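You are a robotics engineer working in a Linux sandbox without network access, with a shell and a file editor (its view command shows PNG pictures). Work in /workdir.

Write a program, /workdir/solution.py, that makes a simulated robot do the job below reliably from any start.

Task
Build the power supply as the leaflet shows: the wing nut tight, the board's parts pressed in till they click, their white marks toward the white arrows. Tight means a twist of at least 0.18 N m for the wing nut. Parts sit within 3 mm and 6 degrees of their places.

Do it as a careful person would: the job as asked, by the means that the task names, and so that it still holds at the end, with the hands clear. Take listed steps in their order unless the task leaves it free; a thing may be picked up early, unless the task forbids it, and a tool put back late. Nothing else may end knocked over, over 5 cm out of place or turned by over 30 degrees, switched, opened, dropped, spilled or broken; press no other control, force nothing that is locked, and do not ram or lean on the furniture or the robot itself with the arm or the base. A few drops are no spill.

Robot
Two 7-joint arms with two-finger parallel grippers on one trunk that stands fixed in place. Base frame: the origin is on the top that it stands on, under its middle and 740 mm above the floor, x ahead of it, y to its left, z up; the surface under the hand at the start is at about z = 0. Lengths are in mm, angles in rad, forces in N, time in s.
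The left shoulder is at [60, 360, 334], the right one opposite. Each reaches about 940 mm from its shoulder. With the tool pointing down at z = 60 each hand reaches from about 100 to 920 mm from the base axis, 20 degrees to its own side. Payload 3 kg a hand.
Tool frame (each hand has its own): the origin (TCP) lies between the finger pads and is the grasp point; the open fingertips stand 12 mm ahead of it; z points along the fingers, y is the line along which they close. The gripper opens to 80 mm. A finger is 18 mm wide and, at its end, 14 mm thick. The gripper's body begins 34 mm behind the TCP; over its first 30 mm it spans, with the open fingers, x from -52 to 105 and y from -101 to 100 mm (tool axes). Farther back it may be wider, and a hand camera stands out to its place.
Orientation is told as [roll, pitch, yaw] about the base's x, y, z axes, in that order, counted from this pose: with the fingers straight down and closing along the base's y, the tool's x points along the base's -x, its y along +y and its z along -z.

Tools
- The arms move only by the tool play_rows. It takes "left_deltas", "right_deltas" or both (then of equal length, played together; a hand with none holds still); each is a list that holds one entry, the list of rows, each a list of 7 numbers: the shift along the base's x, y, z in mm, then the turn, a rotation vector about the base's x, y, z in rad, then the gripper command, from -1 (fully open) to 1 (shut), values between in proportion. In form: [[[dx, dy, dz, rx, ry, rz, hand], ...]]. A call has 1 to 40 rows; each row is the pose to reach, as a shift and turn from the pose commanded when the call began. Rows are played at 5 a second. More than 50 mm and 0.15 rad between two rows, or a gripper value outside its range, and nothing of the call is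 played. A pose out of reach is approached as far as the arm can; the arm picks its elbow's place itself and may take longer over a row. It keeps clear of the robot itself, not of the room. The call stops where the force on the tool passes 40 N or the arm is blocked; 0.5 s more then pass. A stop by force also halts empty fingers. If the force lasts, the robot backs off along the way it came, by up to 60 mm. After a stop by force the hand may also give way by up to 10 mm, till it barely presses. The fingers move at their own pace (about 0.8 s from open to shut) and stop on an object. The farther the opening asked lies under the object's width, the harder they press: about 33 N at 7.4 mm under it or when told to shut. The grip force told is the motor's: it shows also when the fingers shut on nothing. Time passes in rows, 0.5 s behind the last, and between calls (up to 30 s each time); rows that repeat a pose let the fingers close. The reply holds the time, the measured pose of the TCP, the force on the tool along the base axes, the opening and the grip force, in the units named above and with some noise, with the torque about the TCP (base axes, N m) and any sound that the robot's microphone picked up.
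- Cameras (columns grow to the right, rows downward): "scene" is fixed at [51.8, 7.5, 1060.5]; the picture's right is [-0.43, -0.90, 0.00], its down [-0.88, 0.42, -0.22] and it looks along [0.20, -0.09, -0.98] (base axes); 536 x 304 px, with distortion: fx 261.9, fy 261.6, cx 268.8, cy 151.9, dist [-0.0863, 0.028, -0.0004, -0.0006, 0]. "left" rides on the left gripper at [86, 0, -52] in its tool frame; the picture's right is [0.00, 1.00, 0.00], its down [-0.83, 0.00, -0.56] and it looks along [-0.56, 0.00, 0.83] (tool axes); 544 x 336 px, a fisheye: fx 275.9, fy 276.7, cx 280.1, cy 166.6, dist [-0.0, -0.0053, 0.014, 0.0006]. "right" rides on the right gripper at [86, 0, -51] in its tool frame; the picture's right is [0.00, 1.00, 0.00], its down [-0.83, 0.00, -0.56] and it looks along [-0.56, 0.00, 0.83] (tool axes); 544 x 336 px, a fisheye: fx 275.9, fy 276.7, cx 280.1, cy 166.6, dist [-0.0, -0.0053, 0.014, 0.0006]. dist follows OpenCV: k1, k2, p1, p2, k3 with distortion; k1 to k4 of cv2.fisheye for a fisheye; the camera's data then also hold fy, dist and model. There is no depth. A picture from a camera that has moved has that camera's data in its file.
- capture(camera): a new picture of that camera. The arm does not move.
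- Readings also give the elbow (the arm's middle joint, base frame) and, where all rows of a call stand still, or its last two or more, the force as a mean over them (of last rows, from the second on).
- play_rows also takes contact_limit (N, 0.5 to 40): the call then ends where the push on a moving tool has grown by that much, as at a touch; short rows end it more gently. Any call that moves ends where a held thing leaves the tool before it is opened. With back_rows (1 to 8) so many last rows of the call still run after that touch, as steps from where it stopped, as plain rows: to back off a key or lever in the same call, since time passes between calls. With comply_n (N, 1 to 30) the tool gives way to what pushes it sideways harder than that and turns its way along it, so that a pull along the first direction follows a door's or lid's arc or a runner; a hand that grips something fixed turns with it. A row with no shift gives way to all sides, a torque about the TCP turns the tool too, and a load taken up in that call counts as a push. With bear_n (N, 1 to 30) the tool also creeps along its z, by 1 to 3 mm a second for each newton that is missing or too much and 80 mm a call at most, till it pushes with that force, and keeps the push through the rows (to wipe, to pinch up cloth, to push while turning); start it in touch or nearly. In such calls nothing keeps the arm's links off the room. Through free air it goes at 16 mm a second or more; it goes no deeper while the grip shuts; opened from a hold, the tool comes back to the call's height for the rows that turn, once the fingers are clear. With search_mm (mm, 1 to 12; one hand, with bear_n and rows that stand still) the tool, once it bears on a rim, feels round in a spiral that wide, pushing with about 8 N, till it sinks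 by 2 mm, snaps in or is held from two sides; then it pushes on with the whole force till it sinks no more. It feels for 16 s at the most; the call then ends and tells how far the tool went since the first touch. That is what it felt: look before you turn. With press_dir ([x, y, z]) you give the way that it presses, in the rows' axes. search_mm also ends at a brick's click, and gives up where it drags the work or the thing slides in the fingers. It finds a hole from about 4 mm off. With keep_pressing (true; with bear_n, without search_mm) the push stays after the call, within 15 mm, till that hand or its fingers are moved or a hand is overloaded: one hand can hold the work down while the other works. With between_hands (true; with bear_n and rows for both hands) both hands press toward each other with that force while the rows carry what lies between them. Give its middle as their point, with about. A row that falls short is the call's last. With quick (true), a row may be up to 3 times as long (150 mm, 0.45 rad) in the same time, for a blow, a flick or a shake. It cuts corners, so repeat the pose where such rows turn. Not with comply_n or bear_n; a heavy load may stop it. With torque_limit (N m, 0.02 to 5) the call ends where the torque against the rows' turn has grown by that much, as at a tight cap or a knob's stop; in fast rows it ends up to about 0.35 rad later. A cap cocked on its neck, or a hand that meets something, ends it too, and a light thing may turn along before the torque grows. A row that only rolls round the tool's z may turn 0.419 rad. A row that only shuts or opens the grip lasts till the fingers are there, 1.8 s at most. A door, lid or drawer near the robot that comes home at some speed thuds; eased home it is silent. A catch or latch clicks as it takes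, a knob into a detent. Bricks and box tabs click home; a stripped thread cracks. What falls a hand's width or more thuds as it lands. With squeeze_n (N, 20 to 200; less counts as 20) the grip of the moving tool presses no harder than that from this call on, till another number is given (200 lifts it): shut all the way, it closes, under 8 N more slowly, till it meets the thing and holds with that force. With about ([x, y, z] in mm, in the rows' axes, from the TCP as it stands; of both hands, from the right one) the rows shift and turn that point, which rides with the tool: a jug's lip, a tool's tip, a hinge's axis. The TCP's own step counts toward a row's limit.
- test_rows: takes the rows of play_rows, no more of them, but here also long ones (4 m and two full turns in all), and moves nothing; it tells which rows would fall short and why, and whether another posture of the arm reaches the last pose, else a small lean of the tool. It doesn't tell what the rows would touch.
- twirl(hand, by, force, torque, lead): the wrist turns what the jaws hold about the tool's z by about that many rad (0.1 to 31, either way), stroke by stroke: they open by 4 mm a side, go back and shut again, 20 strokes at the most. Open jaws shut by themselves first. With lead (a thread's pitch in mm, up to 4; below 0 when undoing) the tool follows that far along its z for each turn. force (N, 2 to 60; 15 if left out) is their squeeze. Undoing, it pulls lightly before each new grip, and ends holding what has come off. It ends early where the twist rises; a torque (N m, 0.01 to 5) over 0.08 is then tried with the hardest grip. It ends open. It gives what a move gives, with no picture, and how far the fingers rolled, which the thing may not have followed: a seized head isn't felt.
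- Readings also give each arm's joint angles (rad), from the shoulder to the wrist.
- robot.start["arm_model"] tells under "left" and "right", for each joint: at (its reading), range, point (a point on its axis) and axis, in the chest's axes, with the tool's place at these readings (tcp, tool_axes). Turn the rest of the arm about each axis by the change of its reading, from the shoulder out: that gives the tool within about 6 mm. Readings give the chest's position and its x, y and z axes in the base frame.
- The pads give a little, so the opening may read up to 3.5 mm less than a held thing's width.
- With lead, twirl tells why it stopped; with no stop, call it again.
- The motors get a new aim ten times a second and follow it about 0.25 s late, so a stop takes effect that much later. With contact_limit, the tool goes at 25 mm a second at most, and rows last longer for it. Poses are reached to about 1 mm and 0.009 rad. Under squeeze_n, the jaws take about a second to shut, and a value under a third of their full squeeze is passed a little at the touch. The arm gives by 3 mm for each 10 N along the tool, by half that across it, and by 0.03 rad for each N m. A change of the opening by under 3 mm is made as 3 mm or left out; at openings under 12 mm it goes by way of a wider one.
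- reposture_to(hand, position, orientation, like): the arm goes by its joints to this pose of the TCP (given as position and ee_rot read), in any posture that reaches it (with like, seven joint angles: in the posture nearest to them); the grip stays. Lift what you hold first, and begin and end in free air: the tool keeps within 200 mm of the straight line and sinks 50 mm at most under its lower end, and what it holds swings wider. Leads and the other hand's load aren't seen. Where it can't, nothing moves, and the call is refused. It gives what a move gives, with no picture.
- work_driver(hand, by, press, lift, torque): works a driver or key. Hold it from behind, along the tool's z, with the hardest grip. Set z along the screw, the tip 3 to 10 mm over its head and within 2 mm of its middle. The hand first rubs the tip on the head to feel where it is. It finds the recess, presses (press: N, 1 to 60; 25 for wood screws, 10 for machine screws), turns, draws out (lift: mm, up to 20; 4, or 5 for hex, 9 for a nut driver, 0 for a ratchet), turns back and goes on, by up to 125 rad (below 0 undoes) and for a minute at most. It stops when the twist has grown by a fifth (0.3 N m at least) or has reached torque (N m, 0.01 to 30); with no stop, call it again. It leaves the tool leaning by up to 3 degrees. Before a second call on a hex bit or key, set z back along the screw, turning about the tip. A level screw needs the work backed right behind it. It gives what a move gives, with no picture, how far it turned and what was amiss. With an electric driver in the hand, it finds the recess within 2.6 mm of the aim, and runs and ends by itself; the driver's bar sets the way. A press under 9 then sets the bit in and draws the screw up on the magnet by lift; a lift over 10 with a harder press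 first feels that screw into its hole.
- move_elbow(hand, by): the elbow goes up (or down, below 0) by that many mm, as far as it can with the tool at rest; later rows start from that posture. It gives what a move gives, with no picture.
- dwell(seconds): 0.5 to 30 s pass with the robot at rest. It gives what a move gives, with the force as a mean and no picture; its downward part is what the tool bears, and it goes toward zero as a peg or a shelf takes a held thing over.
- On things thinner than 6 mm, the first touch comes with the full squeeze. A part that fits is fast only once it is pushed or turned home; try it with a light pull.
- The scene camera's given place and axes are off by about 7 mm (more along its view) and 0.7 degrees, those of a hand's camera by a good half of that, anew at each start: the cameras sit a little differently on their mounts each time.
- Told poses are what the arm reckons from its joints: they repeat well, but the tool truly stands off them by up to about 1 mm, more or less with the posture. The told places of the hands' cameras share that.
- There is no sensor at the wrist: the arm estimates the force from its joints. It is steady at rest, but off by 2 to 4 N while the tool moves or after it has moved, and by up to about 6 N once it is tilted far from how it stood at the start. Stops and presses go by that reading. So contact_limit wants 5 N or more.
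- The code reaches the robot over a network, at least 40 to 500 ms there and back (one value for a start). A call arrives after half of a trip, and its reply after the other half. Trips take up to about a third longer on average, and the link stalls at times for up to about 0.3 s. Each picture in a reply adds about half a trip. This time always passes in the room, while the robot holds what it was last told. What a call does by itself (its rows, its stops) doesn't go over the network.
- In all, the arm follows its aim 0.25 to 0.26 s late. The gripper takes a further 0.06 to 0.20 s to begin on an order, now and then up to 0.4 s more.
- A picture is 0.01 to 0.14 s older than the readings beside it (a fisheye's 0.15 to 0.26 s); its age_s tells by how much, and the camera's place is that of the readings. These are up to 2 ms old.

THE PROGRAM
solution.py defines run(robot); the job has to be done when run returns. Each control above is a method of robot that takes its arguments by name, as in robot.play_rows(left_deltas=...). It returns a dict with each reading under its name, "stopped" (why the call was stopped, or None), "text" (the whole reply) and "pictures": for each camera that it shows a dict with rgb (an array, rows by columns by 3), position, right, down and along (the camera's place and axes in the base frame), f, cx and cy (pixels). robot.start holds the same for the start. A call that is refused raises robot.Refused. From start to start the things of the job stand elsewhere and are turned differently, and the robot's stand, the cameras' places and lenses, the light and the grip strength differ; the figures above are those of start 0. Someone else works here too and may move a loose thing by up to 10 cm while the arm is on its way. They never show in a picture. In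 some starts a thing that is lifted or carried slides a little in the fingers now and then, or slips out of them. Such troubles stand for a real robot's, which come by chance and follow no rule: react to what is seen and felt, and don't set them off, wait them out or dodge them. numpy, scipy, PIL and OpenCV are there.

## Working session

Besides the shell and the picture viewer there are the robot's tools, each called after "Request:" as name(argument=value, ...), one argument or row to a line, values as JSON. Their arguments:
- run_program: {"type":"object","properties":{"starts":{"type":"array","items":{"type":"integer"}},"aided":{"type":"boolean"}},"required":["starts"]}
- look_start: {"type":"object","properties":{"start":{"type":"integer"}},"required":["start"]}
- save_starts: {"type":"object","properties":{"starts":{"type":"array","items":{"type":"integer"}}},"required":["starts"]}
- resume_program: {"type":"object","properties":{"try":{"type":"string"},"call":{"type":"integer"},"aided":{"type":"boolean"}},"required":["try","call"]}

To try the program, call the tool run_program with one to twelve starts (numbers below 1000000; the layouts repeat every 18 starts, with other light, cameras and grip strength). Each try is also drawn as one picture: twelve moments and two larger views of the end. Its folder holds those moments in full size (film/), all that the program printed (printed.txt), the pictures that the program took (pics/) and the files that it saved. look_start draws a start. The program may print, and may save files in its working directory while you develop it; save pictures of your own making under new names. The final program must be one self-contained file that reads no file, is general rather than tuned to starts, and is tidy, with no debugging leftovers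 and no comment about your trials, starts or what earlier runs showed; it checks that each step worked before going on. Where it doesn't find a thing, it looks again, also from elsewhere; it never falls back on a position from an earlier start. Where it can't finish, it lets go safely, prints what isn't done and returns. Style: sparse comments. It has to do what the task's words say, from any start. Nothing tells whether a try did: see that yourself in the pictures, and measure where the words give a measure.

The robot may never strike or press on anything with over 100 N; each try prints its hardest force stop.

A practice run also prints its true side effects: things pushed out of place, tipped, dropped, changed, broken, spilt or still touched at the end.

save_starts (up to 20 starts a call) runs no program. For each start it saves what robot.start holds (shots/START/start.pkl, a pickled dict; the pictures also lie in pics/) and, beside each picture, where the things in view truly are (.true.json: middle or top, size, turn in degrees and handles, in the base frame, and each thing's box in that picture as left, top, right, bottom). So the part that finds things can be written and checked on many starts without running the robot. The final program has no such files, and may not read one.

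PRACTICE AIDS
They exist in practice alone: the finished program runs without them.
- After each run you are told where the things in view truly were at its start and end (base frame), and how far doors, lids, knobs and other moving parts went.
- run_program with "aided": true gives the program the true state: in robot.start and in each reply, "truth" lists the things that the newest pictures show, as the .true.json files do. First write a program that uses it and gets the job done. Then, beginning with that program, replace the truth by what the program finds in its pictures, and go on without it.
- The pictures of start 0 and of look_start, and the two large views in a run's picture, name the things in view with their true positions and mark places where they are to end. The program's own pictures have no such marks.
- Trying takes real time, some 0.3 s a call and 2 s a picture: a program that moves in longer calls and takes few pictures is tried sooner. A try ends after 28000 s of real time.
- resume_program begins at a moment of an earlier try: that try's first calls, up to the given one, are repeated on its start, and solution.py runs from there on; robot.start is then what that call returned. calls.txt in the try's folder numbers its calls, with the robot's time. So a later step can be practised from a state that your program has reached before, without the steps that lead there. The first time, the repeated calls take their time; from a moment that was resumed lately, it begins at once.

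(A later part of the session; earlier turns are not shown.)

```bash
cd /workdir && cat src/10_base.py src/20_shape.py src/25_models.py src/27_parts.py
```

```text
"""Builds the power supply with two arms, guided by the hand cameras. Lengths are in mm."""
from contextlib import suppress
from dataclasses import dataclass, field
from functools import cache, cached_property, partial
from itertools import chain

import cv2
import numpy as np
from scipy import ndimage
from scipy.optimize import least_squares, linear_sum_assignment
from scipy.spatial.transform import Rotation

HANDS = ("left", "right")
UP = np.array([0.0, 0.0, 1.0])


class Failure(Exception):
    """The job cannot be finished."""


class Trouble(Exception):
    """A step did not work."""


class Lost(Trouble):
    """A part is not where it was thought to be."""


class Refusal(Trouble):
    """The robot did not take a call."""


# ---------------------------------------------------------------- poses (4 x 4 matrices)

def pose(position=(0, 0, 0), axes=np.eye(3)):
    result = np.eye(4)
    result[:3, :3], result[:3, 3] = axes, position
    return result


def shift(x=0.0, y=0.0, z=0.0):
    return pose((x, y, z))


def turn(axes, degrees):
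    return pose(axes=Rotation.from_euler(axes, degrees, degrees=True).as_matrix())


def twist(six):
    return pose(six[:3], Rotation.from_rotvec(six[3:6]).as_matrix())


def inverse(frame):
    return pose(-frame[:3, :3].T @ frame[:3, 3], frame[:3, :3].T)


def carry(frame, points):
    return np.asarray(points) @ frame[:3, :3].T + frame[:3, 3]


def unit(vectors):
    return vectors / (np.linalg.norm(vectors, axis=-1, keepdims=True) + 1e-12)


def grid(*axes):
    return np.stack(np.meshgrid(*axes), -1).reshape(-1, len(axes))


def gap(first, second):
    """Distance in mm and angle in degrees between two poses."""
    step = inverse(first) @ second
    return np.linalg.norm(step[:3, 3]), np.degrees(Rotation.from_matrix(step[:3, :3]).magnitude())


def heading(vector):
    return np.degrees(np.arctan2(vector[1], vector[0]))


def lean(frame):
    return np.degrees(np.arccos(np.clip(frame[2, 2], -1, 1)))


DOWN = turn("y", 180)


# ---------------------------------------------------------------- shapes

# Colour under the bench's usual light, spread of its hue, spread of its brightness (both as logarithms).
PAINTS = {
    "mat": ((90, 115, 135), 0.07, 0.45), "pcb": ((28, 112, 45), 0.35, 0.45), "trace": ((55, 160, 85), 0.35, 0.45),
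    "white": ((205, 200, 185), 0.08, 0.45), "black": ((22, 21, 20), 0.10, 0.65), "hole": ((8, 8, 8), 0.15, 0.60),
    "steel": ((140, 133, 120), 0.09, 0.60), "brass": ((125, 88, 28), 0.24, 0.65), "green": ((42, 110, 45), 0.20, 0.60),
    "orange": ((190, 95, 25), 0.26, 0.60), "blue": ((28, 48, 105), 0.20, 0.50), "red": ((70, 16, 14), 0.25, 0.55),
    "copper": ((130, 50, 15), 0.25, 0.55), "yellow": ((120, 94, 24), 0.22, 0.45), "grey": ((140, 137, 130), 0.06, 0.40),
    "other": ((110, 110, 110), 0.60, 0.90),
}
METALS = ("steel", "brass", "copper")
PAINT = {name: index for index, name in enumerate(PAINTS)}
COLOURS = np.array([colour for colour, _, _ in PAINTS.values()], float)
SHADE_UNKNOWN = np.isin(np.arange(len(PAINTS)), [PAINT["steel"], PAINT["other"]])


def circle(x, y, radius, corners=24):
    angles = (np.arange(corners) + 0.5) * 2 * np.pi / corners
    radius = radius * (1 + (np.pi / corners) ** 2 / 3)
    return np.c_[x + radius * np.cos(angles), y + radius * np.sin(angles)]


def rectangle(x, y, dx, dy):
    return np.array([[-1, -1], [1, -1], [1, 1], [-1, 1]]) * (dx / 2, dy / 2) + (x, y)


class Shape:
    """Painted convex prisms. Their edges are kept as short pieces, with the faces that meet there."""

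    def __init__(self, piece=4.0):
        self.piece = piece
        self.planes, self.starts, self.paints = np.zeros((0, 4)), [], []
        self.ends, self.faces, self.smooth = np.zeros((0, 2, 3)), np.zeros((0, 2, 3)), np.zeros(0, bool)
        self.corners, self.balls = np.zeros((0, 3)), np.zeros((0, 4))

    def prism(self, outline, low, high, paint, frame=np.eye(4), taper=1.0):
        outline = np.asarray(outline, float)
        after = np.roll(outline, -1, 0)
        if np.sum(outline[:, 0] * after[:, 1] - outline[:, 1] * after[:, 0]) < 0:
            return self.prism(outline[::-1], low, high, paint, frame, taper)
        count, axis = len(outline), frame[:3, 2]
        tapered = outline.mean(0) + taper * (outline - outline.mean(0))
        bottom, top = (carry(frame, np.c_[rim, np.full(count, z)]) for rim, z in ((outline, low), (tapered, high)))
        sides = unit(np.cross(np.roll(top, -1, 0) - top, top - bottom))
        normals, corners = np.vstack([sides, axis, -axis]), np.vstack([bottom, top])
        reach = np.sum(normals * np.vstack([top, top[0], bottom[0]]), 1)
        self.starts.append(len(self.planes))
        self.paints.append(PAINT[paint])
        self.planes = np.vstack([self.planes, np.c_[normals, reach]])
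        self.corners = np.vstack([self.corners, corners])
        middle = corners.mean(0)
        self.balls = np.vstack([self.balls, np.r_[middle, np.linalg.norm(corners - middle, axis=1).max()]])
        edges = [(top[i - 1], top[i], sides[i - 1], axis, False) for i in range(count)]
        if high - low > 0.5:
            edges += [(bottom[i - 1], bottom[i], sides[i - 1], -axis, False) for i in range(count)]
            edges += [(bottom[i], top[i], sides[i - 1], sides[i], count > 10) for i in range(count)]
        ends, faces, smooth = [], [], []
        for first, last, face, other_face, rounded in edges:
            stops = np.linspace(first, last, 2 + max(int(np.linalg.norm(last - first) / self.piece - 0.37), 0))
            ends += list(zip(stops[:-1], stops[1:]))
            faces += [(face, other_face)] * (len(stops) - 1)
            smooth += [rounded] * (len(stops) - 1)
        self.ends, self.faces = np.vstack([self.ends, ends]), np.vstack([self.faces, faces])
        self.smooth = np.r_[self.smooth, smooth]
        return self

    def box(self, x, y, dx, dy, low, high, paint="other", frame=np.eye(4)):
        return self.prism(rectangle(x, y, dx, dy), low, high, paint, frame)

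    def rod(self, x, y, diameter, low, high, paint="other", frame=np.eye(4), taper=1.0):
        return self.prism(circle(x, y, diameter / 2, 24 if diameter > 9 else 12), low, high, paint, frame, taper)

    def mark(self, outline, level, paint, frame=np.eye(4)):
        return self.prism(outline, level - 0.05, level + 0.05, paint, frame)

    def distance(self, place, points):
        """How far the points are from the shape at that place, at least."""
        heights = carry(inverse(place), points) @ self.planes[:, :3].T - self.planes[:, 3]
        return np.maximum.reduceat(heights, self.starts, -1).min(-1)

    def cast(self, place, rays):
        """Depth, paint and normal where unit rays from the origin meet the shape at that place."""
        normals = (self.planes[:, :3] @ place[:3, :3].T).astype(np.float32)
        reach = (self.planes[:, 3] + normals @ place[:3, 3]).astype(np.float32)
        rays, centres = rays.astype(np.float32), carry(place, self.balls[:, :3])
        passing = (centres @ rays.T) ** 2 > (np.sum(centres ** 2, 1) - self.balls[:, 3] ** 2)[:, None]
        depth, paint, face = np.full(len(rays), np.inf), np.zeros(len(rays), int), np.zeros(len(rays), int)
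        for first, last, colour, near in zip(self.starts, self.starts[1:] + [None], self.paints, passing):
            index = np.flatnonzero(near)
            if not len(index):
                continue
            slope = normals[first:last] @ rays[index].T + np.float32(1e-12)
            crossing = reach[first:last, None] / slope
            entering = np.where(slope < 0, crossing, -np.inf)
            entry = entering.max(0)
            hit = (entry > 0) & (entry < np.where(slope > 0, crossing, np.inf).min(0)) & (entry < depth[index])
            index = index[hit]
            depth[index], paint[index], face[index] = entry[hit], colour, first + entering[:, hit].argmax(0)
        return depth, paint, normals[face]


def cast(things, rays, background="other"):
    depth, paint = np.full(len(rays), np.inf), np.full(len(rays), PAINT[background])
    normal, owner = np.zeros((len(rays), 3)), np.full(len(rays), -1)
    for index, (shape, place) in enumerate(things):
        hit, hit_paint, hit_normal = shape.cast(place, rays)
        nearer = hit < depth
        depth[nearer], paint[nearer], normal[nearer] = hit[nearer], hit_paint[nearer], hit_normal[nearer]
        owner[nearer] = index
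    return depth, paint, normal, owner


# ---------------------------------------------------------------- the hand, the board and its parts

SIDE = turn("z", 90) @ turn("x", 90)            # outlines in (y, z), drawn out along x
FRONT = turn("x", 90)                           # outlines in (x, z), drawn out along -y

FINGER = (Shape(5).box(0, 7, 18, 14, -6, 12).box(0, 21, 21, 12, -36, -24)
          .prism([(5, -6), (14, -5), (27, -24), (15, -24)], -10, 10, "other", SIDE))
PAD_SEEN = Shape(1e3).box(0, 7, 18, 14, -6, 10.5).box(0, 21, 21, 12, -36, -24).prism(
    [(5, -6), (14, -5), (27, -24), (15, -24)], -10, 10, "other", SIDE)
PALM_SEEN = Shape(1e3).box(0, 0, 44, 204, -100, -34)
OCTAGON = np.array([(1, -1), (1, -1), (1, 1), (1, 1), (-1, 1), (-1, 1), (-1, -1), (-1, -1)])
PALM = (Shape(9).prism(OCTAGON * np.array([(17, 102), (22, 50), (22, 50), (17, 102)] * 2), -48, -34, "other")
        .prism(OCTAGON * np.array([(19, 103), (31, 30), (31, 30), (19, 103)] * 2), -104, -48, "other")
        .box(-38, 0, 28, 32, -79, -42).box(50, 0, 70, 24, -82, -58).rod(0, 0, 110, -200, -104)
        .box(0, 0, 25, 25, -12.5, 12.5, "other", shift(88, 0, -51) @ turn("y", -34)))


def hand_shapes(opening, tool=np.eye(4), finger=FINGER):
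    half = shift(y=opening / 2)
    return [(finger, tool @ half), (finger, tool @ turn("z", 180) @ half), (PALM, tool)]


# The board's frame lies on the bench under the chassis' middle; the white arrows are on the sockets' -x side.
PCB_TOP = 15.9
SOCKETS = {"stud": (0, 112), "C1": (36, 33.8), "C2": (36, -18.25), "card": (36, -70.3), "sink": (36, -124.3),
           "fuse": (-36.1, 33.8), "relay": (-36.1, -18.25), "knob": (-36.1, -70.3), "plug": (-36.1, -124.3)}


def board_shape():
    at = {name: shift(*spot) for name, spot in SOCKETS.items()}
    board = Shape(6).box(0, 0, 150, 320, 0, 7.35, "steel").box(0, -47.15, 135.7, 213.9, 14.3, PCB_TOP, "pcb")
    board.mark(rectangle(-57.3, 112.45, 20.5, 56.7), 7.35, "white").rod(0, 112, 5, 7, 58.8, "steel")
    for name, away in (("C1", 20.85), ("C2", 20.85), ("card", 11.8), ("relay", 20.85), ("knob", 18.85), ("plug", 13.85)):
        board.mark([(3.6 - away, 0), (-3.6 - away, 4.8), (-3.6 - away, -4.8)], PCB_TOP, "white", at[name])
    for name in ("C1", "C2"):
        board.rod(0, 0, 32.4, PCB_TOP, 26.3, "white", at[name]).mark(circle(0, 0, 12.5), 26.3, "other", at[name])
    board.box(0, 0, 10.7, 45.6, PCB_TOP, 27.7, "black", at["card"]).mark(rectangle(0, 0, 2, 36.4), 27.7, "hole", at["card"])
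    board.box(-0.6, 0, 3, 9.8, PCB_TOP, 35.7, "black", at["sink"]).box(1.55, 0, 1.3, 9.8, PCB_TOP, 35.7, "steel", at["sink"])
    board.box(0, 0, 31.8, 31.8, PCB_TOP, 27.7, "black", at["relay"])
    for slot in ((8.5, 0, 1.9, 6.9), (-8.1, 0, 6.9, 1.9), (0, 8.5, 6.9, 1.9), (0, -8.5, 6.9, 1.9)):
        board.mark(rectangle(*slot), 27.7, "hole", at["relay"])
    board.rod(0, 0, 19.4, PCB_TOP, 25.1, "steel", at["knob"]).rod(0, 0, 5.4, 25.1, 38.8, "steel", at["knob"])
    board.box(0, 0, 14.9, 27.9, PCB_TOP, 26.8, "green", at["plug"]).mark(rectangle(0, 0, 8.2, 20.8), 26.8, "other", at["plug"])
    for end in (-1, 1):
        board.box(0, end * 16.4, 16.5, 12, PCB_TOP, 24.45, "black", at["fuse"])
        for wall in ((7, end * 16.4, 2.5, 12), (-7, end * 16.4, 2.5, 12), (0, end * 21.1, 16.5, 2.5)):
            board.box(*wall, 24.45, 31.9, "brass", at["fuse"])
    for x, start in ((5.8, -118), (1.75, -62), (-2.3, -8), (61.8, -145)):
        board.mark(rectangle(x, (start + 55) / 2, 2.4, 55 - start), PCB_TOP, "trace")
    return board.mark(rectangle(22, -146.6, 80, 2.4), PCB_TOP, "trace")


BOARD = board_shape()
BOARD_BULK = Shape(8).box(0, 0, 150, 320, 0, 7.5).box(0, -47.15, 135.7, 213.9, 7.5, PCB_TOP).box(0, 112, 6, 6, 7, 59)
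for socket, size in (("C1", (30, 30, 0, 26.3)), ("C2", (30, 30, 0, 26.3)), ("card", (11, 46, 0, 27.7)),
                     ("sink", (5, 10, 0, 35.7)), ("relay", (32, 32, 0, 27.7)), ("knob", (19, 19, 0, 25.1)),
                     ("knob", (6, 6, 0, 38.8)), ("plug", (15, 28, 0, 26.8))):
    BOARD_BULK.box(*SOCKETS[socket], *size)
for end in (-16.5, 16.5):
    BOARD_BULK.box(0, end, 16.5, 12, 0, 32, "other", shift(*SOCKETS["fuse"]))

HOLDER = (Shape(8).box(0, 0, 52, 230, 0, 7.4, "steel").box(0, 28, 35.6, 46.5, 7.4, 21.7, "black")
          .box(0, 90, 35.7, 35.7, 7.4, 21.7, "black").mark(rectangle(0, 90, 24.4, 24.4), 21.7, "other")
          .box(0, -32, 35.6, 33.8, 7.4, 21.7, "black").mark(rectangle(0, -32, 10, 22), 21.7, "other")
          .box(0, -73.7, 21.4, 6.3, 7.4, 15.4, "black").box(0, -102.8, 21.4, 6.3, 7.4, 15.4, "black"))
HOLDER_BULK = Shape(8).box(0, 0, 52, 230, 0, 7.5).box(0, 29.5, 36, 157, 0, 22).box(0, -88, 22, 36, 0, 22)
CARD_SLOT = shift(-1.8, 28, 35.3)

# The leaflet's frame lies on the bench under the middle of its front edge.
LEAFLET_BULK = Shape(15).prism([(-2, 0), (198, 0), (143, 268), (133, 268)], -212, 212, "other", FRONT)
LEAFLET_SHADE = Shape(1e3).prism([(-6, 0), (260, 0), (143, 280), (120, 280)], -232, 232, "other", FRONT)


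# Each part's frame lies in its middle, with z up as it is fitted and its white mark toward -x.

def with_bore(shape, diameter, low, high, paint="hole"):
    return shape.mark(circle(0, 0, diameter / 2, 12), low, paint).mark(circle(0, 0, diameter / 2, 12), high, paint)


def seat_shape():
    return with_bore(Shape().rod(0, 0, 57.9, -8, -4.4, "black").rod(0, 0, 20.6, -4.4, 7.8, "black"), 6.5, -8, 7.8)


def toroid_shape():
    shape = Shape().rod(0, 0, 58.8, -6.2, 6.2, "yellow")
    for half in (np.eye(4), turn("x", 180)):
        shape.rod(0, 0, 58.4, 6.2, 10.8, "copper", half, 0.97).rod(0, 0, 56.6, 10.8, 13.8, "copper", half, 0.875)
        shape.mark(circle(0, 0, 12.3), 13.8, "other", half)
    return shape


def disc_shape():
    return with_bore(Shape().rod(0, 0, 49.8, -1, 7.5, "grey").rod(0, 0, 19.7, -7.5, -1, "grey"), 6.4, -7.5, 7.5)


def nut_shape():
    shape = with_bore(Shape(3).rod(0, 0, 13.6, -8.4, 0.6, "brass"), 6.7, -8.4, 0.6, "other")
    wing = np.array([(5.8, -8.1), (11, -6.2), (17, 0.5), (16.8, 6.9), (12.2, 8.5), (5.8, 0.9)])
    return shape.prism(wing, -1.45, 1.45, "brass", SIDE).prism(wing * (-1, 1), -1.45, 1.45, "brass", SIDE)


def capacitor_shape():
    shape = Shape().rod(0, 0, 25, -22.7, 16.2, "blue").rod(0, 0, 25, 16.2, 18.6, "blue", taper=0.85)
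    shape.prism([(-11.86, 4.87), (-12.71, 1.66), (-12.71, -1.66), (-11.86, -4.87)], -22.1, 16.2, "white")
    shape.mark(circle(0, 0, 10.63), 18.6, "black").mark(rectangle(-9, 0, 5.05, 8.45), 18.8, "white")
    return shape.box(0, 5, 3.8, 1.1, 18.6, 23.2, "steel").box(0, -5, 3.8, 1.1, 18.6, 23.2, "steel")


def card_shape():
    shape = Shape().box(0, 0, 1.7, 43.8, -13.4, 21, "red").box(0, 0, 1.7, 35.7, -20.6, -13.4, "brass")
    shape.mark(rectangle(0, 16.5, 14, 8), -0.95, "white", SIDE)
    return shape.box(-3, -12.6, 4.4, 8.5, -8.5, 0.5, "blue").box(-2.1, 7.5, 2.6, 18.7, -6.5, 0.5, "black")


def sink_shape():
    shape = Shape().box(0, 0, 9.1, 29.8, -15, 15, "black")
    for y in np.linspace(-14.2, 14.2, 7):
        shape.box(0, y, 20.8, 1.6, -15, 15, "black")
    return shape.mark(rectangle(0, 0, 5.1, 10.8), -15, "hole").mark(rectangle(0, 0, 5.1, 10.8), 15, "hole")


def fuse_shape():
    shape = Shape().rod(0, 0, 9.7, -9.6, 9.6, "white", FRONT)
    return shape.rod(0, 0, 10.2, 9.6, 19.1, "steel", FRONT).rod(0, 0, 10.2, -19.1, -9.6, "steel", FRONT)


def relay_shape():
    shape = Shape().box(0, 0, 27.5, 27.5, -7.8, 17.9, "orange")
    shape.mark(rectangle(0, 13.5, 14.2, 8), -13.9, "white", SIDE).mark(rectangle(-10.6, 0, 6.3, 14.2), 18, "white")
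    for blade in ((8.6, 0, 1, 6.1), (-8.1, 0, 6.1, 1), (0, 8.6, 6.1, 1), (0, -8.6, 6.1, 1)):
        shape.box(*blade, -17.9, -7.8, "brass")
    return shape


def knob_shape():
    shape = Shape().rod(0, 0, 23.7, -9.6, 8, "black").rod(0, 0, 23.7, 8, 9.7, "black", taper=0.9)
    shape.mark(circle(0, 0, 3.4, 12), -9.6, "hole")
    return shape.box(-6.65, 0, 11.6, 3, 9.4, 9.95, "white").box(-11.8, 0, 1.2, 3, -6.1, 9.7, "white")


def plug_shape():
    shape = Shape().box(0, 0, 14.6, 23.5, -3.3, 12.9, "green").box(-5.9, 0, 3.3, 10, 10.9, 13.2, "white")
    shape.prism([(3.9, -10.3), (3.9, 10.3), (-1.3, 10.3), (-3.9, 7.7), (-3.9, -7.7), (-1.3, -10.3)], -12.9, -3.3, "green")
    for y in (-7.6, 0, 7.6):
        shape.mark(rectangle(y, 4.3, 4.2, 5.8), 7.4, "black", SIDE).mark(circle(1.3, y, 2.5, 12), 13, "steel")
    return shape


@dataclass(eq=False)
class Pinch:
    """Opposite faces to close on. `yaws` turn the closing line about the z of `frame`; a cylinder has none."""
    yaws: tuple
    width: float
    breadth: float
    low: float
    high: float
    frame: np.ndarray = field(default_factory=pose)
    least_depth: float = 1.5    # of the faces' middle beyond the TCP


def by_ends(length, breadth, height, middle=0.0):
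    return Pinch(ACROSS_Y, length, breadth, -height, height, shift(z=middle) @ ON_EDGE)


@dataclass(eq=False)
class Kind:
    shape: Shape
    bulk: Shape
    rests: list             # ways to lie on the bench, the usual one first
    pinches: list
    seated: float           # height of its middle when it is home
    travel: float           # from its first touch to home
    spins: tuple = (0,)     # turns about z that change only its marks
    ends: tuple = (np.eye(4),)      # the same, end for end
    alike: tuple = (np.eye(4),)     # turns that change nothing that shows
    round: bool = False
    most_lean: float = 0    # of the hand that fits it
    mark_seen: float = -2   # a held part's mark shows if the cosine of its angle from the hand's camera is over this

    @cached_property
    def guises(self):
        return [end @ turn("z", spin) for end in self.ends for spin in self.spins]


ALL_ROUND, FINE, SQUARE = (), tuple(range(0, 360, 10)), (0, 90, 180, 270)
ACROSS_X, ACROSS_Y = (90, 270), (0, 180)
UPRIGHT, INVERTED, ON_BACK, ON_FACE, ON_EDGE = np.eye(4), turn("x", 180), turn("y", -90), turn("y", 90), turn("x", 90)
HALF_TURNS = (np.eye(4), turn("z", 180))
KINDS = {
    "seat": Kind(seat_shape(), Shape().rod(0, 0, 57.5, -8, -4.4).rod(0, 0, 20.4, -4.4, 7.8),
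                 [UPRIGHT, INVERTED @ turn("y", 28)],
                 [Pinch(ALL_ROUND, 20.4, 0, -4, 7.8), Pinch(ALL_ROUND, 57.5, 0, -8, -4.4)], 15.5, 51.5, round=True),
    "toroid": Kind(toroid_shape(), Shape().rod(0, 0, 58, -14, 14), [UPRIGHT, ON_FACE],
                   [Pinch(ALL_ROUND, 58, 0, -7, 7)], 25.6, 47.4, alike=(UPRIGHT, INVERTED), round=True),
    "disc": Kind(disc_shape(), Shape().rod(0, 0, 50, -1.5, 7.5).rod(0, 0, 19.7, -7.5, -1.5), [UPRIGHT, INVERTED],
                 [Pinch(ALL_ROUND, 50, 0, -1.5, 7.5)], 41.5, 25, round=True),
    "nut": Kind(nut_shape(), nut_shape(), [ON_FACE, UPRIGHT, INVERTED, *(ON_FACE @ turn("z", roll) for roll in (-11, 11))],
                [Pinch(ACROSS_X, 13.4, 0, -8.4, 0.6), Pinch((0, 180, 11, 191, -11, 169), 34.2, 0, 0.5, 7),
                 by_ends(12, 4, 5, -2.4)], 57.4, 10, alike=HALF_TURNS, round=True),
    "capacitor": Kind(capacitor_shape(), Shape().rod(0, 0, 24, -23.2, 18.4).box(0, 0, 4, 11, 18.4, 23.5), [ON_FACE, UPRIGHT],
                      [Pinch(ALL_ROUND, 24, 0, -23, 18), by_ends(46.6, 3, 5)], 40, 9.6, spins=FINE,
                      ends=(UPRIGHT, shift(z=-4.1) @ INVERTED), mark_seen=0.2),
    "card": Kind(card_shape(), Shape().box(0, 0, 1.7, 44, -21, 21).box(-3, 0, 4.5, 34, -9, 7), [UPRIGHT, ON_FACE, ON_BACK],
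                 [Pinch(ACROSS_X, 1.7, 20, 8, 21), Pinch(ACROSS_Y, 44, 0.8, -13, 21),
                  Pinch(ACROSS_Y, 33.7, 1.2, -8, 0, shift(-2), 11.5)], 41.1, 7.2, spins=(0, 180), most_lean=20),
    "sink": Kind(sink_shape(), Shape().box(0, 0, 21, 30, -15, 15), [ON_FACE, UPRIGHT, ON_EDGE],
                 [Pinch(ACROSS_X, 21, 15, -15, 15), Pinch(ACROSS_Y, 30, 10, -15, 15), by_ends(30, 10, 14)], 31, 19.7,
                 alike=HALF_TURNS + (INVERTED, turn("y", 180))),
    "fuse": Kind(fuse_shape(), Shape().rod(0, 0, 10, -19, 19, "other", FRONT), [UPRIGHT],
                 [Pinch(ACROSS_X, 10, 9.5, 0, 0), Pinch(ACROSS_Y, 38.2, 3, -3, 3)], 29.6, 6, alike=HALF_TURNS),
    "relay": Kind(relay_shape(), Shape().box(0, 0, 27.5, 27.5, -8, 18).box(0, 0, 22, 18, -18, -8), [ON_FACE, UPRIGHT, INVERTED],
                  [Pinch(SQUARE, 27.5, 13, -7.8, 17.9), by_ends(35.8, 8, 8)], 35.5, 10.1, spins=SQUARE),
    "knob": Kind(knob_shape(), Shape().rod(0, 0, 23.5, -9.6, 9.8), [UPRIGHT, ON_FACE, INVERTED],
                 [Pinch(ALL_ROUND, 23.5, 0, -9.6, 9.3), by_ends(19.2, 8, 8)], 35.3, 13.2, spins=FINE,
                 ends=(UPRIGHT, INVERTED), mark_seen=-0.3),
    "plug": Kind(plug_shape(), Shape().box(0, 0, 14.6, 23.5, -3.3, 13.2).box(0, 0, 7.8, 20.6, -13, -3.3),
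                 [ON_FACE, ON_EDGE, INVERTED],
                 [Pinch(ACROSS_X, 14.6, 11, -3.3, 12.9), Pinch(ACROSS_Y, 23.5, 7, -3.3, 12.9),
                  Pinch(ACROSS_Y, 20.6, 2.5, -12.9, -3.3), by_ends(26, 3.5, 10)], 31, 8.7, spins=(0, 180)),
}
STEPS = [("seat", "stud"), ("toroid", "stud"), ("disc", "stud"), ("nut", "stud"), ("capacitor", "C1"), ("capacitor", "C2"),
         ("card", "card"), ("sink", "sink"), ("fuse", "fuse"), ("relay", "relay"), ("knob", "knob"), ("plug", "plug")]
```

```bash
cd /workdir && cat src/80_fitting.py src/85_run.py
```

```text
# ---------------------------------------------------------------- fitting

class Assembly(Handling):
    """Puts the parts in their places."""

    def build(self):
        try:
            self.persist(self.survey, lambda: self.first_views)
            for part in self.parts:
                debug("==", part.name, round(time.process_time()), self.reply["time"])
                self.persist(lambda: self.advance(part), lambda: part.fitted is not None)
        except Failure as failure:
            print(f"Stopped: {failure}.")
        self.finish()

    def finish(self):
        """Lays down what is still held, clears the hands and tells what is not done."""
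        for _ in range(3):
            with suppress(Trouble):
                self.stand_back()
                for arm in self.arms:
                    if arm.load:
                        self.lay_down(arm)
                    self.park(arm)
                break
        undone = [f"{part.name} ({part.fault or 'not fitted'})" for part in self.parts if part.fitted is None or part.fault]
        print("Not done: " + ", ".join(undone) if undone else "The power supply is built.")

    def persist(self, step, done):
        """Repeats a step until it is done, standing back after each trouble."""
        reason, troubled = "it took too many steps", False
        for _ in range(MOST_STEPS):
            try:
                if troubled:
                    self.stand_back()
                troubled = False
                step()
            except (Trouble, IndexError, ValueError) as trouble:
                debug("TROUBLE", trouble if isinstance(trouble, Trouble) else traceback.format_exc())
                reason, troubled = trouble, True
            if done():
                return
        raise Failure(reason)

    def advance(self, part):
        """Takes the next step that brings the part nearer to its place."""
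        arm = next((arm for arm in self.arms if arm.load), None)
        if arm is None:
            return self.search(part) if part.place is None else self.fetch(part)
        if arm.load.doubtful:
            return self.examine(arm)
        if arm.load.misfits < 2 or part.name == "card":
            way = self.fitting_way(arm, arm.load)
            if way:
                return self.fit(arm, *way[1:])
            if part.name != "nut" and self.hand_over(arm):
                return None
        return self.lay_down(arm)

    def stand_back(self):
        """Draws the hands back from whatever they are near, an empty one first."""
        for arm in sorted(self.arms, key=lambda arm: arm.load is not None):
            if self.clearance(arm, arm.joints)[0] < 12:
                self.glide(arm, arm.aim @ shift(z=-70), 15)
            if not arm.load:
                self.park(arm)

    def fit(self, arm, home, postures):
        load, part, kind = arm.load, arm.load.part, arm.load.part.kind
        TAG[0] = "fit " + part.name
        in_board = inverse(self.board) @ home

        def goal(height):
            return self.board @ shift(z=height) @ in_board @ inverse(load.held)

        if not self.reach(arm, [goal(kind.travel + 50)], postures):
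            load.misfits += 1
            raise Trouble("the hand does not get above its socket")
        try:
            for height in (5, 3):
                self.sight(arm, self.check_load(arm))
                if self.room_at_home(part, goal(0), load.width)[0] < -1:
                    load.misfits += 1
                    raise Trouble("the fingers have no room at its socket")
                self.move(arm, goal(kind.travel + height))
        except Lost:
            if arm.load:
                self.stand_back()
                self.take_stock(self.overview(0))
            raise
        self.clicked = False
        seated = {"nut": self.screw, "seat": self.thread, "toroid": self.thread, "disc": self.thread}.get(part.name, self.press)
        if not seated(arm, goal):
            self.glide(arm, goal(kind.travel + 30), 10)
            raise Trouble("it did not go home")
        arm.load, part.fitted = None, in_board
        grip, opening = arm.aim, self.room_at_home(part, goal(0), load.width)[1]
        self.let_go(arm, opening)
        if part.socket != "stud" and self.stands_proud(arm, part):
            self.move(arm, shift(z=12) @ grip, 15)
            self.glide(arm, grip, 3, contact_limit=8)
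            self.jaws(arm, 0)
            self.push(arm, part, goal)
            self.let_go(arm, opening)
        if part.name != "nut":
            self.verify(arm, part)

    def let_go(self, arm, opening):
        self.jaws(arm, opening)
        self.glide(arm, shift(z=20) @ arm.aim, 10)
        self.glide(arm, shift(z=50) @ arm.aim)

    def height(self, arm):
        """How far the held part is above its place."""
        return (inverse(self.board) @ arm.tool @ arm.load.held)[2, 3] - arm.load.part.kind.seated

    def lower(self, arm, goal, depth, push):
        """Lowers the part to that height, feeling for the way in if it lands on a rim."""
        travel = arm.load.part.kind.travel
        for _ in range(3):
            self.glide(arm, goal(depth), 2, contact_limit=8)
            debug("touch", self.height(arm), (inverse(goal(0)) @ arm.tool)[:2, 3], arm.force, said(self))
            if self.height(arm) < max(travel - 2.5, 0) and arm.load.part.socket != "stud" or self.height(arm) < depth + 4:
                break
            before = self.height(arm)
            self.play(arm, [arm.aim] * 4, bear_n=push, search_mm=3, press_dir=[0, 0, -1])
            debug("search", self.height(arm), (inverse(goal(0)) @ arm.tool)[:2, 3], arm.force, said(self))
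            self.relieve(arm)
            if self.height(arm) > before - 1.5 or self.clicked or self.height(arm) < depth + 4:
                break
            self.board = shift(*(arm.tool - goal(0))[:2, 3]) @ self.board

    def relieve(self, arm):
        """Takes back the push that stays in the arm's give after a press."""
        for _ in range(2):
            if arm.force[2] > 7:
                self.play(arm, [shift(z=0.3 * arm.force[2] - 0.5) @ arm.aim] * 3)
                debug("relieve", arm.force)
            arm.aim = arm.tool

    def thread(self, arm, goal):
        self.lower(arm, goal, -1.5, 12)
        return self.height(arm) < 4 or self.misfit(arm)

    def press(self, arm, goal):
        """Presses the part in. Only a click counts as home."""
        load, kind = arm.load, arm.load.part.kind
        if load.spins_freely and not load.shows_mark:
            self.align_mark(arm, goal)
        self.lower(arm, goal, -2, 20)
        for again in (False, True):
            if again and not self.clicked and self.height(arm) < 5:
                self.regrip(arm, goal)
            if self.height(arm) < kind.travel - 1.5 or self.clicked:
                self.push(arm, load.part, goal)
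                debug("pushed", self.height(arm))
            if self.clicked and (again or self.height(arm) < 1.6):
                return True
        depth = self.height(arm)
        self.glide(arm, shift(z=8) @ arm.aim, 2)
        if depth < 2.5 and any(turned[2, 2] < 0 for turned in kind.alike):
            self.glide(arm, goal(kind.travel + 30), 5)
            if inverse(load.held)[2, 2] < 0:
                load.held = load.held @ INVERTED
            load.part.tried = True
            raise Trouble("it is the wrong end up")
        return self.misfit(arm)

    def regrip(self, arm, goal):
        """Takes a fresh hold of a part that stands in its socket, which frees it of any side load."""
        height = self.height(arm)
        self.jaws(arm, self.room_at_home(arm.load.part, goal(0), arm.load.width)[1])
        arm.aim = arm.tool
        self.glide(arm, goal(height), 2)
        self.jaws(arm, 0)
        debug("regrip", height, self.height(arm), (inverse(goal(0)) @ arm.tool)[:2, 3], arm.opening, arm.force)

    def push(self, arm, part, goal):
        self.play(arm, [arm.aim] * 10, bear_n=30, press_dir=[0, 0, -1])
        debug("press", (arm.tool - goal(0))[2, 3], (inverse(goal(0)) @ arm.tool)[:2, 3], arm.force, arm.opening, said(self))
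        self.relieve(arm)
        if part.name == "card" and self.clicked:
            self.straighten(arm, goal)

    def straighten(self, arm, goal):
        """Takes back what the arm gave sideways under the push, since the card leans with it in its slot."""
        across = self.board[:3, 0]
        for _ in range(3):
            drift = (arm.tool - goal(0))[:3, 3] @ across
            if abs(drift) > 1.2 and abs(arm.force @ across) < 13:
                self.glide(arm, shift(*-drift * across) @ arm.aim, 0.5)
                debug("straighten", drift, (arm.tool - goal(0))[:2, 3], arm.force)

    def align_mark(self, arm, goal):
        """Stands the part loosely in its socket to read from above the mark that the hand hides, and turns it right."""
        load, part = arm.load, arm.load.part
        self.lower(arm, goal, 2.5, 8)
        grip, height = arm.aim, self.height(arm)
        if self.clicked or height > part.kind.travel - 3:
            return
        arm.load, part.place = None, grip @ load.held
        self.jaws(arm, self.room_at_home(part, goal(0), load.width)[1])
        self.move(arm, shift(z=70) @ grip, 15)
        view = self.look(arm)
        place = refine([view], part.kind.shape, part.place, (1, 1, 2, 0.02, 0.02, 0.03), (6, 4, 2), "other")[0]
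        spin = heading((inverse(part.place) @ read_spin(view, part.kind, place, (1, 1, 1)))[:, 0])
        debug("align", height, spin, heading(part.place[:, 0]) + spin - 90, truly(part, place))
        self.move(arm, grip, 15)
        self.jaws(arm, 0)
        arm.load, part.place, load.held = load, None, load.held @ turn("z", spin)
        if abs(spin) > 15:
            self.glide(arm, shift(z=part.kind.travel + 30) @ grip, 10)
            raise Trouble("its mark points elsewhere")
        self.move(arm, goal(height), 2)

    def misfit(self, arm):
        arm.load.doubtful, arm.load.misfits = True, arm.load.misfits + 1
        return False

    def screw(self, arm, goal):
        """Sets the nut on the stud and turns it by half turns, gripping it anew for each, until it is tight."""
        load = arm.load
        self.lower(arm, goal, 3, 12)
        if not 3.5 < self.height(arm) < 8.3:
            return self.misfit(arm)
        start, height = arm.aim, self.height(arm)
        hub = pose(carry(self.board, (*SOCKETS["stud"], load.part.kind.seated + 6.5)),
                   (turn("z", heading(start[:, 0]) - 180) @ DOWN)[:3, :3])
        for _ in range(MOST_STROKES):
            if self.tighten(arm, start):
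                return True
            height = max(height - PITCH / 2, 0)
            start = shift(z=height) @ hub
            self.jaws(arm, 46)
            self.play(arm, [start @ turn("z", angle) for angle in (*np.linspace(180, 0, 9), 0)])
            self.jaws(arm, 0)
            debug("stroke", height, arm.opening)
            if arm.opening < load.width - 5:
                break
        held, arm.load = arm.opening > load.width - 5, None
        self.jaws(arm, 46)
        self.glide(arm, shift(z=60) @ arm.aim)
        raise Failure("it does not get tight") if held else Lost("it has fallen off the stud")

    def tighten(self, arm, start):
        """Turns the nut by half a turn or until it is tight. The twist reads unsteadily, so a stop is checked."""
        def at(angle):
            return shift(z=-PITCH * angle / 360) @ start @ turn("z", angle)

        angle = 0
        while angle < 175:
            if not self.play(arm, [at(each) for each in (*np.arange(angle + 9, 180, 9), 180)], torque_limit=0.45):
                return False
            angle, twists = (heading((inverse(start) @ arm.tool)[:, 0]) + 90) % 360 - 90, []
            for _ in range(3):
                angle += 3
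                self.play(arm, [at(angle)] * 3)
                twists.append(arm.moment[2])
            debug("twist", angle, twists, arm.opening, said(self))
            if np.mean(twists) > 0.52:
                return True
        return False

    def stands_proud(self, arm, part):
        """Looks whether the part is in its socket but not right down."""
        view = self.look(arm)
        self.sight(arm, view)
        place = self.board @ part.fitted
        found, share = refine(hide([view], self.in_the_way(part)), part.kind.shape, place,
                              (0.4, 0.4, 3, 0.02, 0.02, 0.02), (6, 4, 2), "other")
        debug("proud", share, (found - place)[2, 3], truly(part, place))
        return share > 0.45 and (found - place)[2, 3] > 1.4

    def verify(self, arm, part):
        """Looks whether the part sits in its place; if it does not seem so, from other sides too."""
        views, kind = [self.look(arm)], part.kind
        self.sight(arm, views[0])
        place = self.board @ part.fitted
        for again in (False, True):
            views = self.close_views(part, place)[0] if again else hide(views, self.in_the_way(part))
            found, share = refine(views, kind.shape, place, (1, 1, 2, 0.02, 0.02, 0.03), (6, 4, 2), "other")
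            distance, angle = gap(place, read_marks(views, kind, found, MARK_MARGIN))
            debug("fitted", share, distance, angle, degs(inverse(place) @ found), truly(part, place))
            if share > 0.45 and distance < 3 and (angle < 6 or kind.round):
                return
        if share < 0.35 and not self.clicked:
            part.fitted = None
            raise Lost("it is not in its place")
        part.fault = f"seems {distance:.0f} mm and {angle:.0f} degrees off its place"


MOST_STEPS, MOST_STROKES, PITCH = 24, 34, 0.8


def run(robot):
    Assembly(robot).build()
```

```bash
cd /workdir && cat src/75_handling.py
```

```text
# ---------------------------------------------------------------- picking up and handing over

class Handling(Looking):
    """Gets parts into the grasps in which they can be fitted."""

    def fetch(self, part):
        """Picks a part up, or draws it toward the open if no hand gets at it."""
        nearest = self.inspect(part)
        on_mat = underside(part.kind.shape, part.place) < 4
        choice = self.plan_pick(part, (nearest, self.other(nearest)), 4 if on_mat else 3)
        if choice:
            self.pick(part, *choice)
        elif not on_mat or not self.drag(part):
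            raise Trouble("no hand gets at it")

    def plan_pick(self, part, arms, resorts):
        """The arm, grasp, opening and postures for a pick, by the first of so many resorts that works, or None.

        The resorts are to hold it ready for fitting, ready for turning it over, squarely, and anyhow."""
        start = level_yaw(part.place)
        finals = self.finals(part, start)
        lifts = grasps(part.kind, part.place, range(-170, 181, 10), 52, start)
        turning = self.plan_standing if part.name == "nut" else partial(self.plan_handover, finals=finals)
        for plan, candidates in ((self.plan_fitting, finals), (turning, lifts), (self.plan_moving, lifts),
                                 (self.plan_moving, makeshifts(part, lifts) if resorts > 3 else []))[:resorts]:
            candidates = [grasp for grasp in candidates if self.off_bases(part.place @ grasp.tool, grasp.width)]
            for arm in arms:
                choice = plan(arm, part, candidates)
                if choice:
                    debug("plan" if resorts > 2 else "prospect", getattr(plan, "__name__", "plan_handover"), arm.hand, choice[0].way, choice[0].tool[:3, 3], choice[0].cost, choice[1])
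                    return (arm, *choice)
        return None

    def off_bases(self, tool, opening):
        balls = hand_balls(opening)
        return self.base_room(carry(tool, balls[:, :3]), balls[:, 3]) > 4

    def drag(self, part):
        """Draws a part toward the open, with the fingertips on its top. False if there is no way."""
        things, axis = self.things(part) + FIXTURES, part.place[:3, 1 if part.name == "fuse" else 2]
        rolls = abs(axis[2]) < 0.3 and (part.name == "fuse" or not part.kind.pinches[0].yaws)
        steps = [turn("z", heading(axis) + yaw)[:3, 0] * 50 for yaw in range(0, 360, 180 if rolls else 30)]

        def openness(step):
            outline = carry(shift(*step + 3 * UP) @ part.place, part.kind.bulk.corners)
            room = min(shape.distance(place, outline).min() for shape, place in things)
            inward = 20 - np.linalg.norm(outline[0, :2] - (350, 0)) / 50
            return min(room, 30) + min(self.base_room(outline, 0), 90) + inward if room > 3 else -np.inf

        step = max(steps, key=lambda step: min(openness(step), openness(step / 2) + 30))
        ahead = 0.26 * step[:2] * (rolls or part.name == "card")
        top = shift(*part.place[:2, 3] + ahead, carry(part.place, part.kind.bulk.corners)[:, 2].max())
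        tools = [top @ turn("z", yaw) @ turn("y", tilt) @ DOWN @ shift(x=9 * np.sign(tilt), z=-12)
                 for tilt in (0, 15, -15, 28, -28, 35, -35) for yaw in range(0, 360, 15)]
        for tool in tools if openness(step) > 0 else []:
            stations = [shift(z=50) @ tool, tool, shift(*step / 2) @ tool, shift(*step) @ tool]
            if all(self.off_bases(each, 0) and hand_room(each, 0, things) > 3 for each in stations):
                for arm in self.by_reach(top[:3, 3]):
                    if self.postures(arm, stations):
                        debug("drag", arm.hand, step, lean(tool @ DOWN), heading(tool[:, 0]))
                        self.jaws(arm, 0)
                        if self.reach(arm, stations):
                            self.move(arm, shift(z=6) @ tool)
                            self.glide(arm, shift(z=-3) @ tool, 1, contact_limit=5)
                            self.play(arm, blend(arm.aim, shift(*step) @ arm.aim, 20), bear_n=6, press_dir=[0, 0, -1])
                            self.glide(arm, shift(z=50) @ arm.aim, 15)
                            part.place = shift(*step * 0.6) @ part.place
                            return True
        return False

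    def plan_fitting(self, arm, part, lifts):
        def fitting_cost(grasp):
            way = self.fitting_way(arm, Load(part, inverse(grasp.tool), grasp.width))
            return way[0] if way else np.inf

        return self.choose(arm, part, [lift for lift in lifts if lean(part.place @ lift.tool @ DOWN) < 35],
                           lambda grasp: 0, fitting_cost)

    def plan_handover(self, arm, part, lifts, finals):
        def square(lift):
            return [final for final in finals if (final.way[1] - lift.way[1]) % 90 == 0]

        def handover_cost(lift):
            way = self.handover_way(arm, Load(part, inverse(lift.tool), lift.width), square(lift))
            return way[0] if way else np.inf

        return self.choose(arm, part, [lift for lift in lifts if abs(lift.tool[2, 1]) < 0.5],
                           lambda lift: min([cost for cost, _ in takeovers(lift, square(lift))], default=np.inf), handover_cost)

    def plan_standing(self, arm, part, lifts):
        def tipping_cost(lift):
            left = set_on_side(part.kind, lift, -UP)[1]
            return (left / 12) ** 2 if left <= MOST_TIP else np.inf

        return self.choose(arm, part, [lift for lift in lifts if lift.tool[2, 2] < -0.3], tipping_cost)

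    def plan_moving(self, arm, part, lifts):
        def stays_inverted(lift):
            return part.name == "nut" and lift.tool[2, 2] > 0.68

        return self.choose(arm, part, lifts, lambda lift: 8 * stays_inverted(lift))

    def choose(self, arm, part, candidates, rough_cost, full_cost=lambda grasp: 0):
        """The best grasp that the arm gets into, with its opening and postures. The costs are those of what follows."""
        def postures(grasp):
            tool = part.place @ grasp.tool
            return (self.postures(arm, [tool @ shift(z=-75), tool])
                    or [(cost + 3, joints) for cost, joints in self.postures(arm, [tool @ shift(z=-40), tool])])

        options, reaching = {}, {}
        for grasp in candidates:
            bound = min([option[0] + 1.5 for option in options.values()] + [options.get(grasp.way, [MOST_COST])[0]])
            gaps = [gap(tool, part.place @ grasp.tool) for hand, tool in part.missed if hand == arm.hand]
            cost = grasp.cost + 3 * sum(distance < 15 and angle < 25 for distance, angle in gaps)
            if cost + reaching.get(grasp.way, 0) < bound:
                cost += rough_cost(grasp)
            way_in = cost + reaching.get(grasp.way, 0) < bound and self.approach(part, grasp)
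            if way_in:
                if grasp.way not in reaching:
                    reaching[grasp.way] = min([cost for cost, _ in postures(grasp)], default=np.inf)
                cost += way_in[0] + reaching[grasp.way]
                if cost < bound:
                    options[grasp.way] = (cost, grasp, way_in[1])
        choices = []
        for cost, grasp, opening in sorted(options.values(), key=lambda option: option[0])[:8]:
            ways = postures(grasp)
            following = full_cost(grasp) if ways else np.inf
            debug("choice", arm.hand, grasp.way, cost, following)
            if following < np.inf:
                choices.append((cost + following, grasp, opening, ways))
                if len(choices) == 3 or following < 3:
                    break
        return min(choices, key=lambda choice: choice[0])[1:] if choices else None

    def fitting_way(self, arm, load):
        """The cost, the home and the postures above it for a part that is held so; None if there is no way."""
        part, grasp, ways = load.part, inverse(load.held), []
        if part.name == "nut" and load.width != part.kind.pinches[0].width:
            return None
        homes = [(self.room_at_home(part, home @ grasp, load.width)[0], home) for home in self.homes(part, load.held)]
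        homes = [(crowding(room) + 0.2 * (1 + (home @ grasp)[0, 0]), home) for room, home in homes if room > 0.3]
        for cost, home in sorted(homes, key=lambda option: option[0]):
            stations = [shift(z=part.kind.travel + 50) @ home @ grasp, home @ grasp]
            stations += [home @ turn("z", -yaw) @ grasp for yaw in (100, 200) if part.name == "nut"]
            postures = self.postures(arm, stations)
            if postures:
                ways.append((cost + postures[0][0], home, postures))
                if len(ways) == 3 or postures[0][0] < 1:
                    break
        return min(ways, key=lambda way: way[0], default=None)

    def handover_way(self, giver, load, finals):
        """The cost, the taker's grasp, and the giver's pose and postures for a handover; None if there is no way."""
        ways = []
        for cost, final in takeovers(load.grasp(), finals)[:6]:
            fitting = self.fitting_way(self.other(giver), Load(load.part, inverse(final.tool), final.width))
            meeting = fitting and self.meeting(giver, load.grasp(), final)
            if meeting:
                ways.append((cost + fitting[0] + meeting[0], final, *meeting[1:]))
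                if len(ways) == 2 or fitting[0] + meeting[0] < 3:
                    break
        return min(ways, key=lambda way: way[0], default=None)

    def meeting(self, giver, lift, final):
        """Where the hands can meet: cost, the giver's pose and its postures; None if nowhere."""
        taker, (to_giver, to_taker) = self.other(giver), (-lift.tool[:3, 2], -final.tool[:3, 2])
        between = unit(to_giver - to_taker)
        upward = to_giver + to_taker + 0.2 * lift.tool[:3, 0] * (to_giver @ to_taker < -0.9)
        upward = unit(upward - between * (upward @ between))
        level = pose(axes=np.array([np.cross(between, upward) * giver.side, between * giver.side, upward]))
        found = []
        for x, z, roll, yaw in MEETINGS:
            place = shift(x, 0, z) @ turn("z", yaw) @ turn("y", roll) @ level
            giving = self.postures(giver, [place @ lift.tool @ shift(z=-back) for back in (0, 100)])
            taking = giving and self.postures(taker, [place @ final.tool @ shift(z=-back) for back in (115, 0)], giving[0][1])
            if taking:
                found.append((giving[0][0] + taking[0][0], place @ lift.tool, giving))
                if found[-1][0] < 2.2 or len(found) == 4:
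                    break
        return min(found, key=lambda option: option[0], default=None)

    def close_in(self, arm, part, expected, grasp, hiding, givers_view=None):
        """Moves the open hand onto a part in stages, looking at each, and shuts it. Gives what it then holds."""
        kind, on_mat = part.kind, not givers_view and not self.is_raised(expected[:3, 3])
        views, behind = ([givers_view], []) if givers_view else ([], self.scenery(part) * (not on_mat))
        spread = (2, 2, 2, 0.025, 0.025, 0.025) if givers_view else (1.5, 1.5, 0.4 if on_mat else 1, 0.01, 0.01, 0.03)
        background = "mat" if on_mat else "other"
        for back in (26, 0, None):
            views = hide([self.look(arm)], hiding, behind) + views
            place = refine(views, kind.shape, expected, spread, (7, 4, 2), background)[0]
            tool, share = place @ grasp.tool, refine(views[:1], kind.shape, place, np.divide(spread, 4), (2,), background)[1]
            debug("close_in", back, share, evidence(views[:1], kind, place), degs(inverse(expected) @ place), truly(part, place))
            missing = share < 0.3 or back is not None and evidence(views[:1], kind, place) < -0.8
            if missing and not views[0].hides(kind.shape, place):
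                raise Trouble("it has gone")
            if back:
                self.move(arm, tool @ shift(z=-back), 20)
            elif back == 0 and not (self.glide(arm, tool @ shift(z=-2.5), 5, contact_limit=9)
                                    and self.glide(arm, tool, 0.7, contact_limit=9)):
                debug("stopped", said(self), (inverse(arm.tool) @ tool)[:3, 3])
                if gap(arm.tool, tool)[0] > 2.5:
                    raise Trouble("the fingers did not get round it")
                self.glide(arm, arm.tool @ shift(z=-0.8))
        opening, squared = arm.asked, grasp.squared or grasp
        self.jaws(arm, 0)
        astray = untwist(inverse(arm.tool) @ tool)
        debug("grip", arm.opening, grasp.width, degs(twist(astray)), self.reply[arm.hand + "_grip_force"])
        if not max(squared.width - 4.5, 0.4) < arm.opening < squared.width + 2:
            self.jaws(arm, opening)
            raise Trouble("the jaws did not close on it as they should")
        if givers_view:
            debug("marks", degs(inverse(place) @ read_marks(views, kind, place, 40))[3:])
            place = read_marks(views, kind, place, 40)
        return twist(astray * CENTRED) @ inverse(squared.tool) @ grasp.tool @ inverse(tool) @ place

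    def pick(self, part, arm, grasp, opening, postures):
        TAG[0] = "pick " + part.name
        part.missed.append((arm.hand, part.place @ grasp.tool))
        self.jaws(arm, opening)
        if not self.reach(arm, [arm.tool_at(postures[0][1])], postures):
            raise Trouble("the hand does not get above it")
        held = self.close_in(arm, part, part.place, grasp, self.in_the_way(part))
        arm.load, part.place = Load(part, held, (grasp.squared or grasp).width), None
        self.move(arm, shift(z=14) @ arm.aim, 7)
        self.glide(arm, shift(z=25) @ arm.aim @ shift(z=-45))
        part.missed.pop()
        self.check_load(arm)

    def hand_over(self, giver):
        """Passes the part to the other hand, in a grasp in which it can be fitted. False if there is no way."""
        taker, load = self.other(giver), giver.load
        TAG[0] = "handover " + load.part.name
        closing, pointing = inverse(load.held)[:3, 1:3].T
        start = round(heading(closing if abs(closing[2]) < 0.5 else pointing))
        way = self.handover_way(giver, load, self.finals(load.part, start))
        if not way:
            return False
        _, final, giving, postures = way
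        debug("handover", way[0], final.way, final.tool[:3, 3], final.cost, giving[:3, 3])
        self.jaws(taker, final.width + HANDOVER_PLAY)
        if not self.reach(giver, [giving], postures):
            return False
        view = self.check_load(giver)
        place = giver.tool @ load.held
        if hands_apart(load.grasp(), [final])[0] < 1.2:
            raise Trouble("it has slid in the jaws")
        if not self.reach(taker, [place @ final.tool @ shift(z=-back) for back in (115, 0)]):
            raise Trouble("the hands cannot meet")
        self.move(taker, place @ final.tool @ shift(z=-65))
        load.doubtful, load.misfits = True, load.misfits + 1
        held = self.close_in(taker, load.part, place, final, hand_shapes(giver.opening, giver.tool, PAD_SEEN), view)
        debug("forces", giver.force, taker.force)
        giver.load, taker.load = None, Load(load.part, held, final.width)
        self.jaws(giver, load.width + HANDOVER_PLAY)
        self.glide(giver, giver.aim @ shift(z=-30), 10)
        self.glide(giver, giver.aim @ shift(z=-70))
        self.park(giver)
        self.check_load(taker)
        return True

    def lay_down(self, arm):
        """Lays the part on a clear spot of the mat, on the side that points away from the hand; the nut upright."""
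        load, part, grasp = arm.load, arm.load.part, arm.load.grasp()
        TAG[0] = "lay " + part.name
        pointing = grasp.tool[:3, 2]
        sides = np.vstack([np.eye(3), -np.eye(3)] + [unit(pointing * (1, 1, 0))] * (not part.kind.pinches[0].yaws))
        sides = np.array([UP, -UP]) if part.socket == "stud" and part.name != "nut" else sides
        side = sides[np.argmax(sides @ pointing)]
        if part.name == "nut" and pointing[2] < -0.1 and set_on_side(part.kind, grasp, -UP)[1] <= MOST_TIP + 6:
            side = -UP
        debug("lay", side, set_on_side(part.kind, grasp, side)[1])

        def settled(tool):
            place = tool @ load.held
            rest = Rotation.align_vectors([-UP], [place[:3, :3] @ side])[0].as_matrix() @ place[:3, :3]
            return set_down(part.kind.shape, place[:2, 3], pose(axes=rest))

        ways = self.laying_ways(arm, set_on_side(part.kind, grasp, side)[0])
        for tool, postures in chain((way for way in ways if self.leads_on(arm, settled(way[0]))), ways):
            if self.reach(arm, [shift(z=80) @ tool], postures):
                debug("laid", tool[:3, 3], heading(tool[:, 0]), len(ways), [way[0] is tool for way in ways].index(True))
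                part.laid.append(tool[:2, 3])
                self.glide(arm, shift(z=22) @ tool)
                self.glide(arm, shift(z=0.3) @ tool, 3, contact_limit=7)
                arm.load, part.place = None, settled(arm.tool)
                self.jaws(arm, load.width + LAYING_PLAY)
                self.glide(arm, arm.aim @ shift(z=-75))
                return
        raise Trouble("there is no clear spot to lay it on")

    def laying_ways(self, arm, resting):
        """Tool poses and their postures for laying the load down, at a few clear spots and turned in several ways."""
        part, ways, spots = arm.load.part, [], []
        socket = self.board @ shift(*SOCKETS[part.socket], part.kind.seated + 5) @ DOWN
        fitter = arm if self.postures(arm, [socket @ shift(z=-part.kind.travel - 50), socket]) else self.other(arm)
        for spot in self.clear_spots(part, arm, fitter):
            if len(ways) < 9 and len(spots) < 15 and all(np.linalg.norm(spot - old) > 70 for old in spots):
                spots.append(spot)
                tools = [shift(*spot) @ turn("z", yaw) @ resting for yaw in range(0, 360, 45)]
                found = [(tool, self.postures(arm, [shift(z=80) @ tool, tool])) for tool in tools
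                         if hand_room(tool, arm.load.width + LAYING_PLAY, self.things(part) + FIXTURES) > 9]
                ways += sorted((way for way in found if way[1]), key=lambda way: way[1][0][0])[:3]
        return ways

    def leads_on(self, arm, place):
        """Whether the load, if it lay in that place, could be picked up there in a grasp that brings it further."""
        load = arm.load
        arm.load, load.part.place = None, place
        try:
            return self.plan_pick(load.part, self.by_reach(place[:3, 3]), 2) is not None
        finally:
            arm.load, load.part.place = load, None


MOST_COST, MOST_TIP, LAYING_PLAY = 16, 27, 10
CENTRED = (1, 0, 1, 0, 1, 0)    # the jaws centre and square what they close on
MEETINGS = [(x, z, roll, yaw) for yaw in (0, 30, -30) for x, z in ((330, 170), (390, 260), (260, 230)) for roll in (0, -35, 35)]
```

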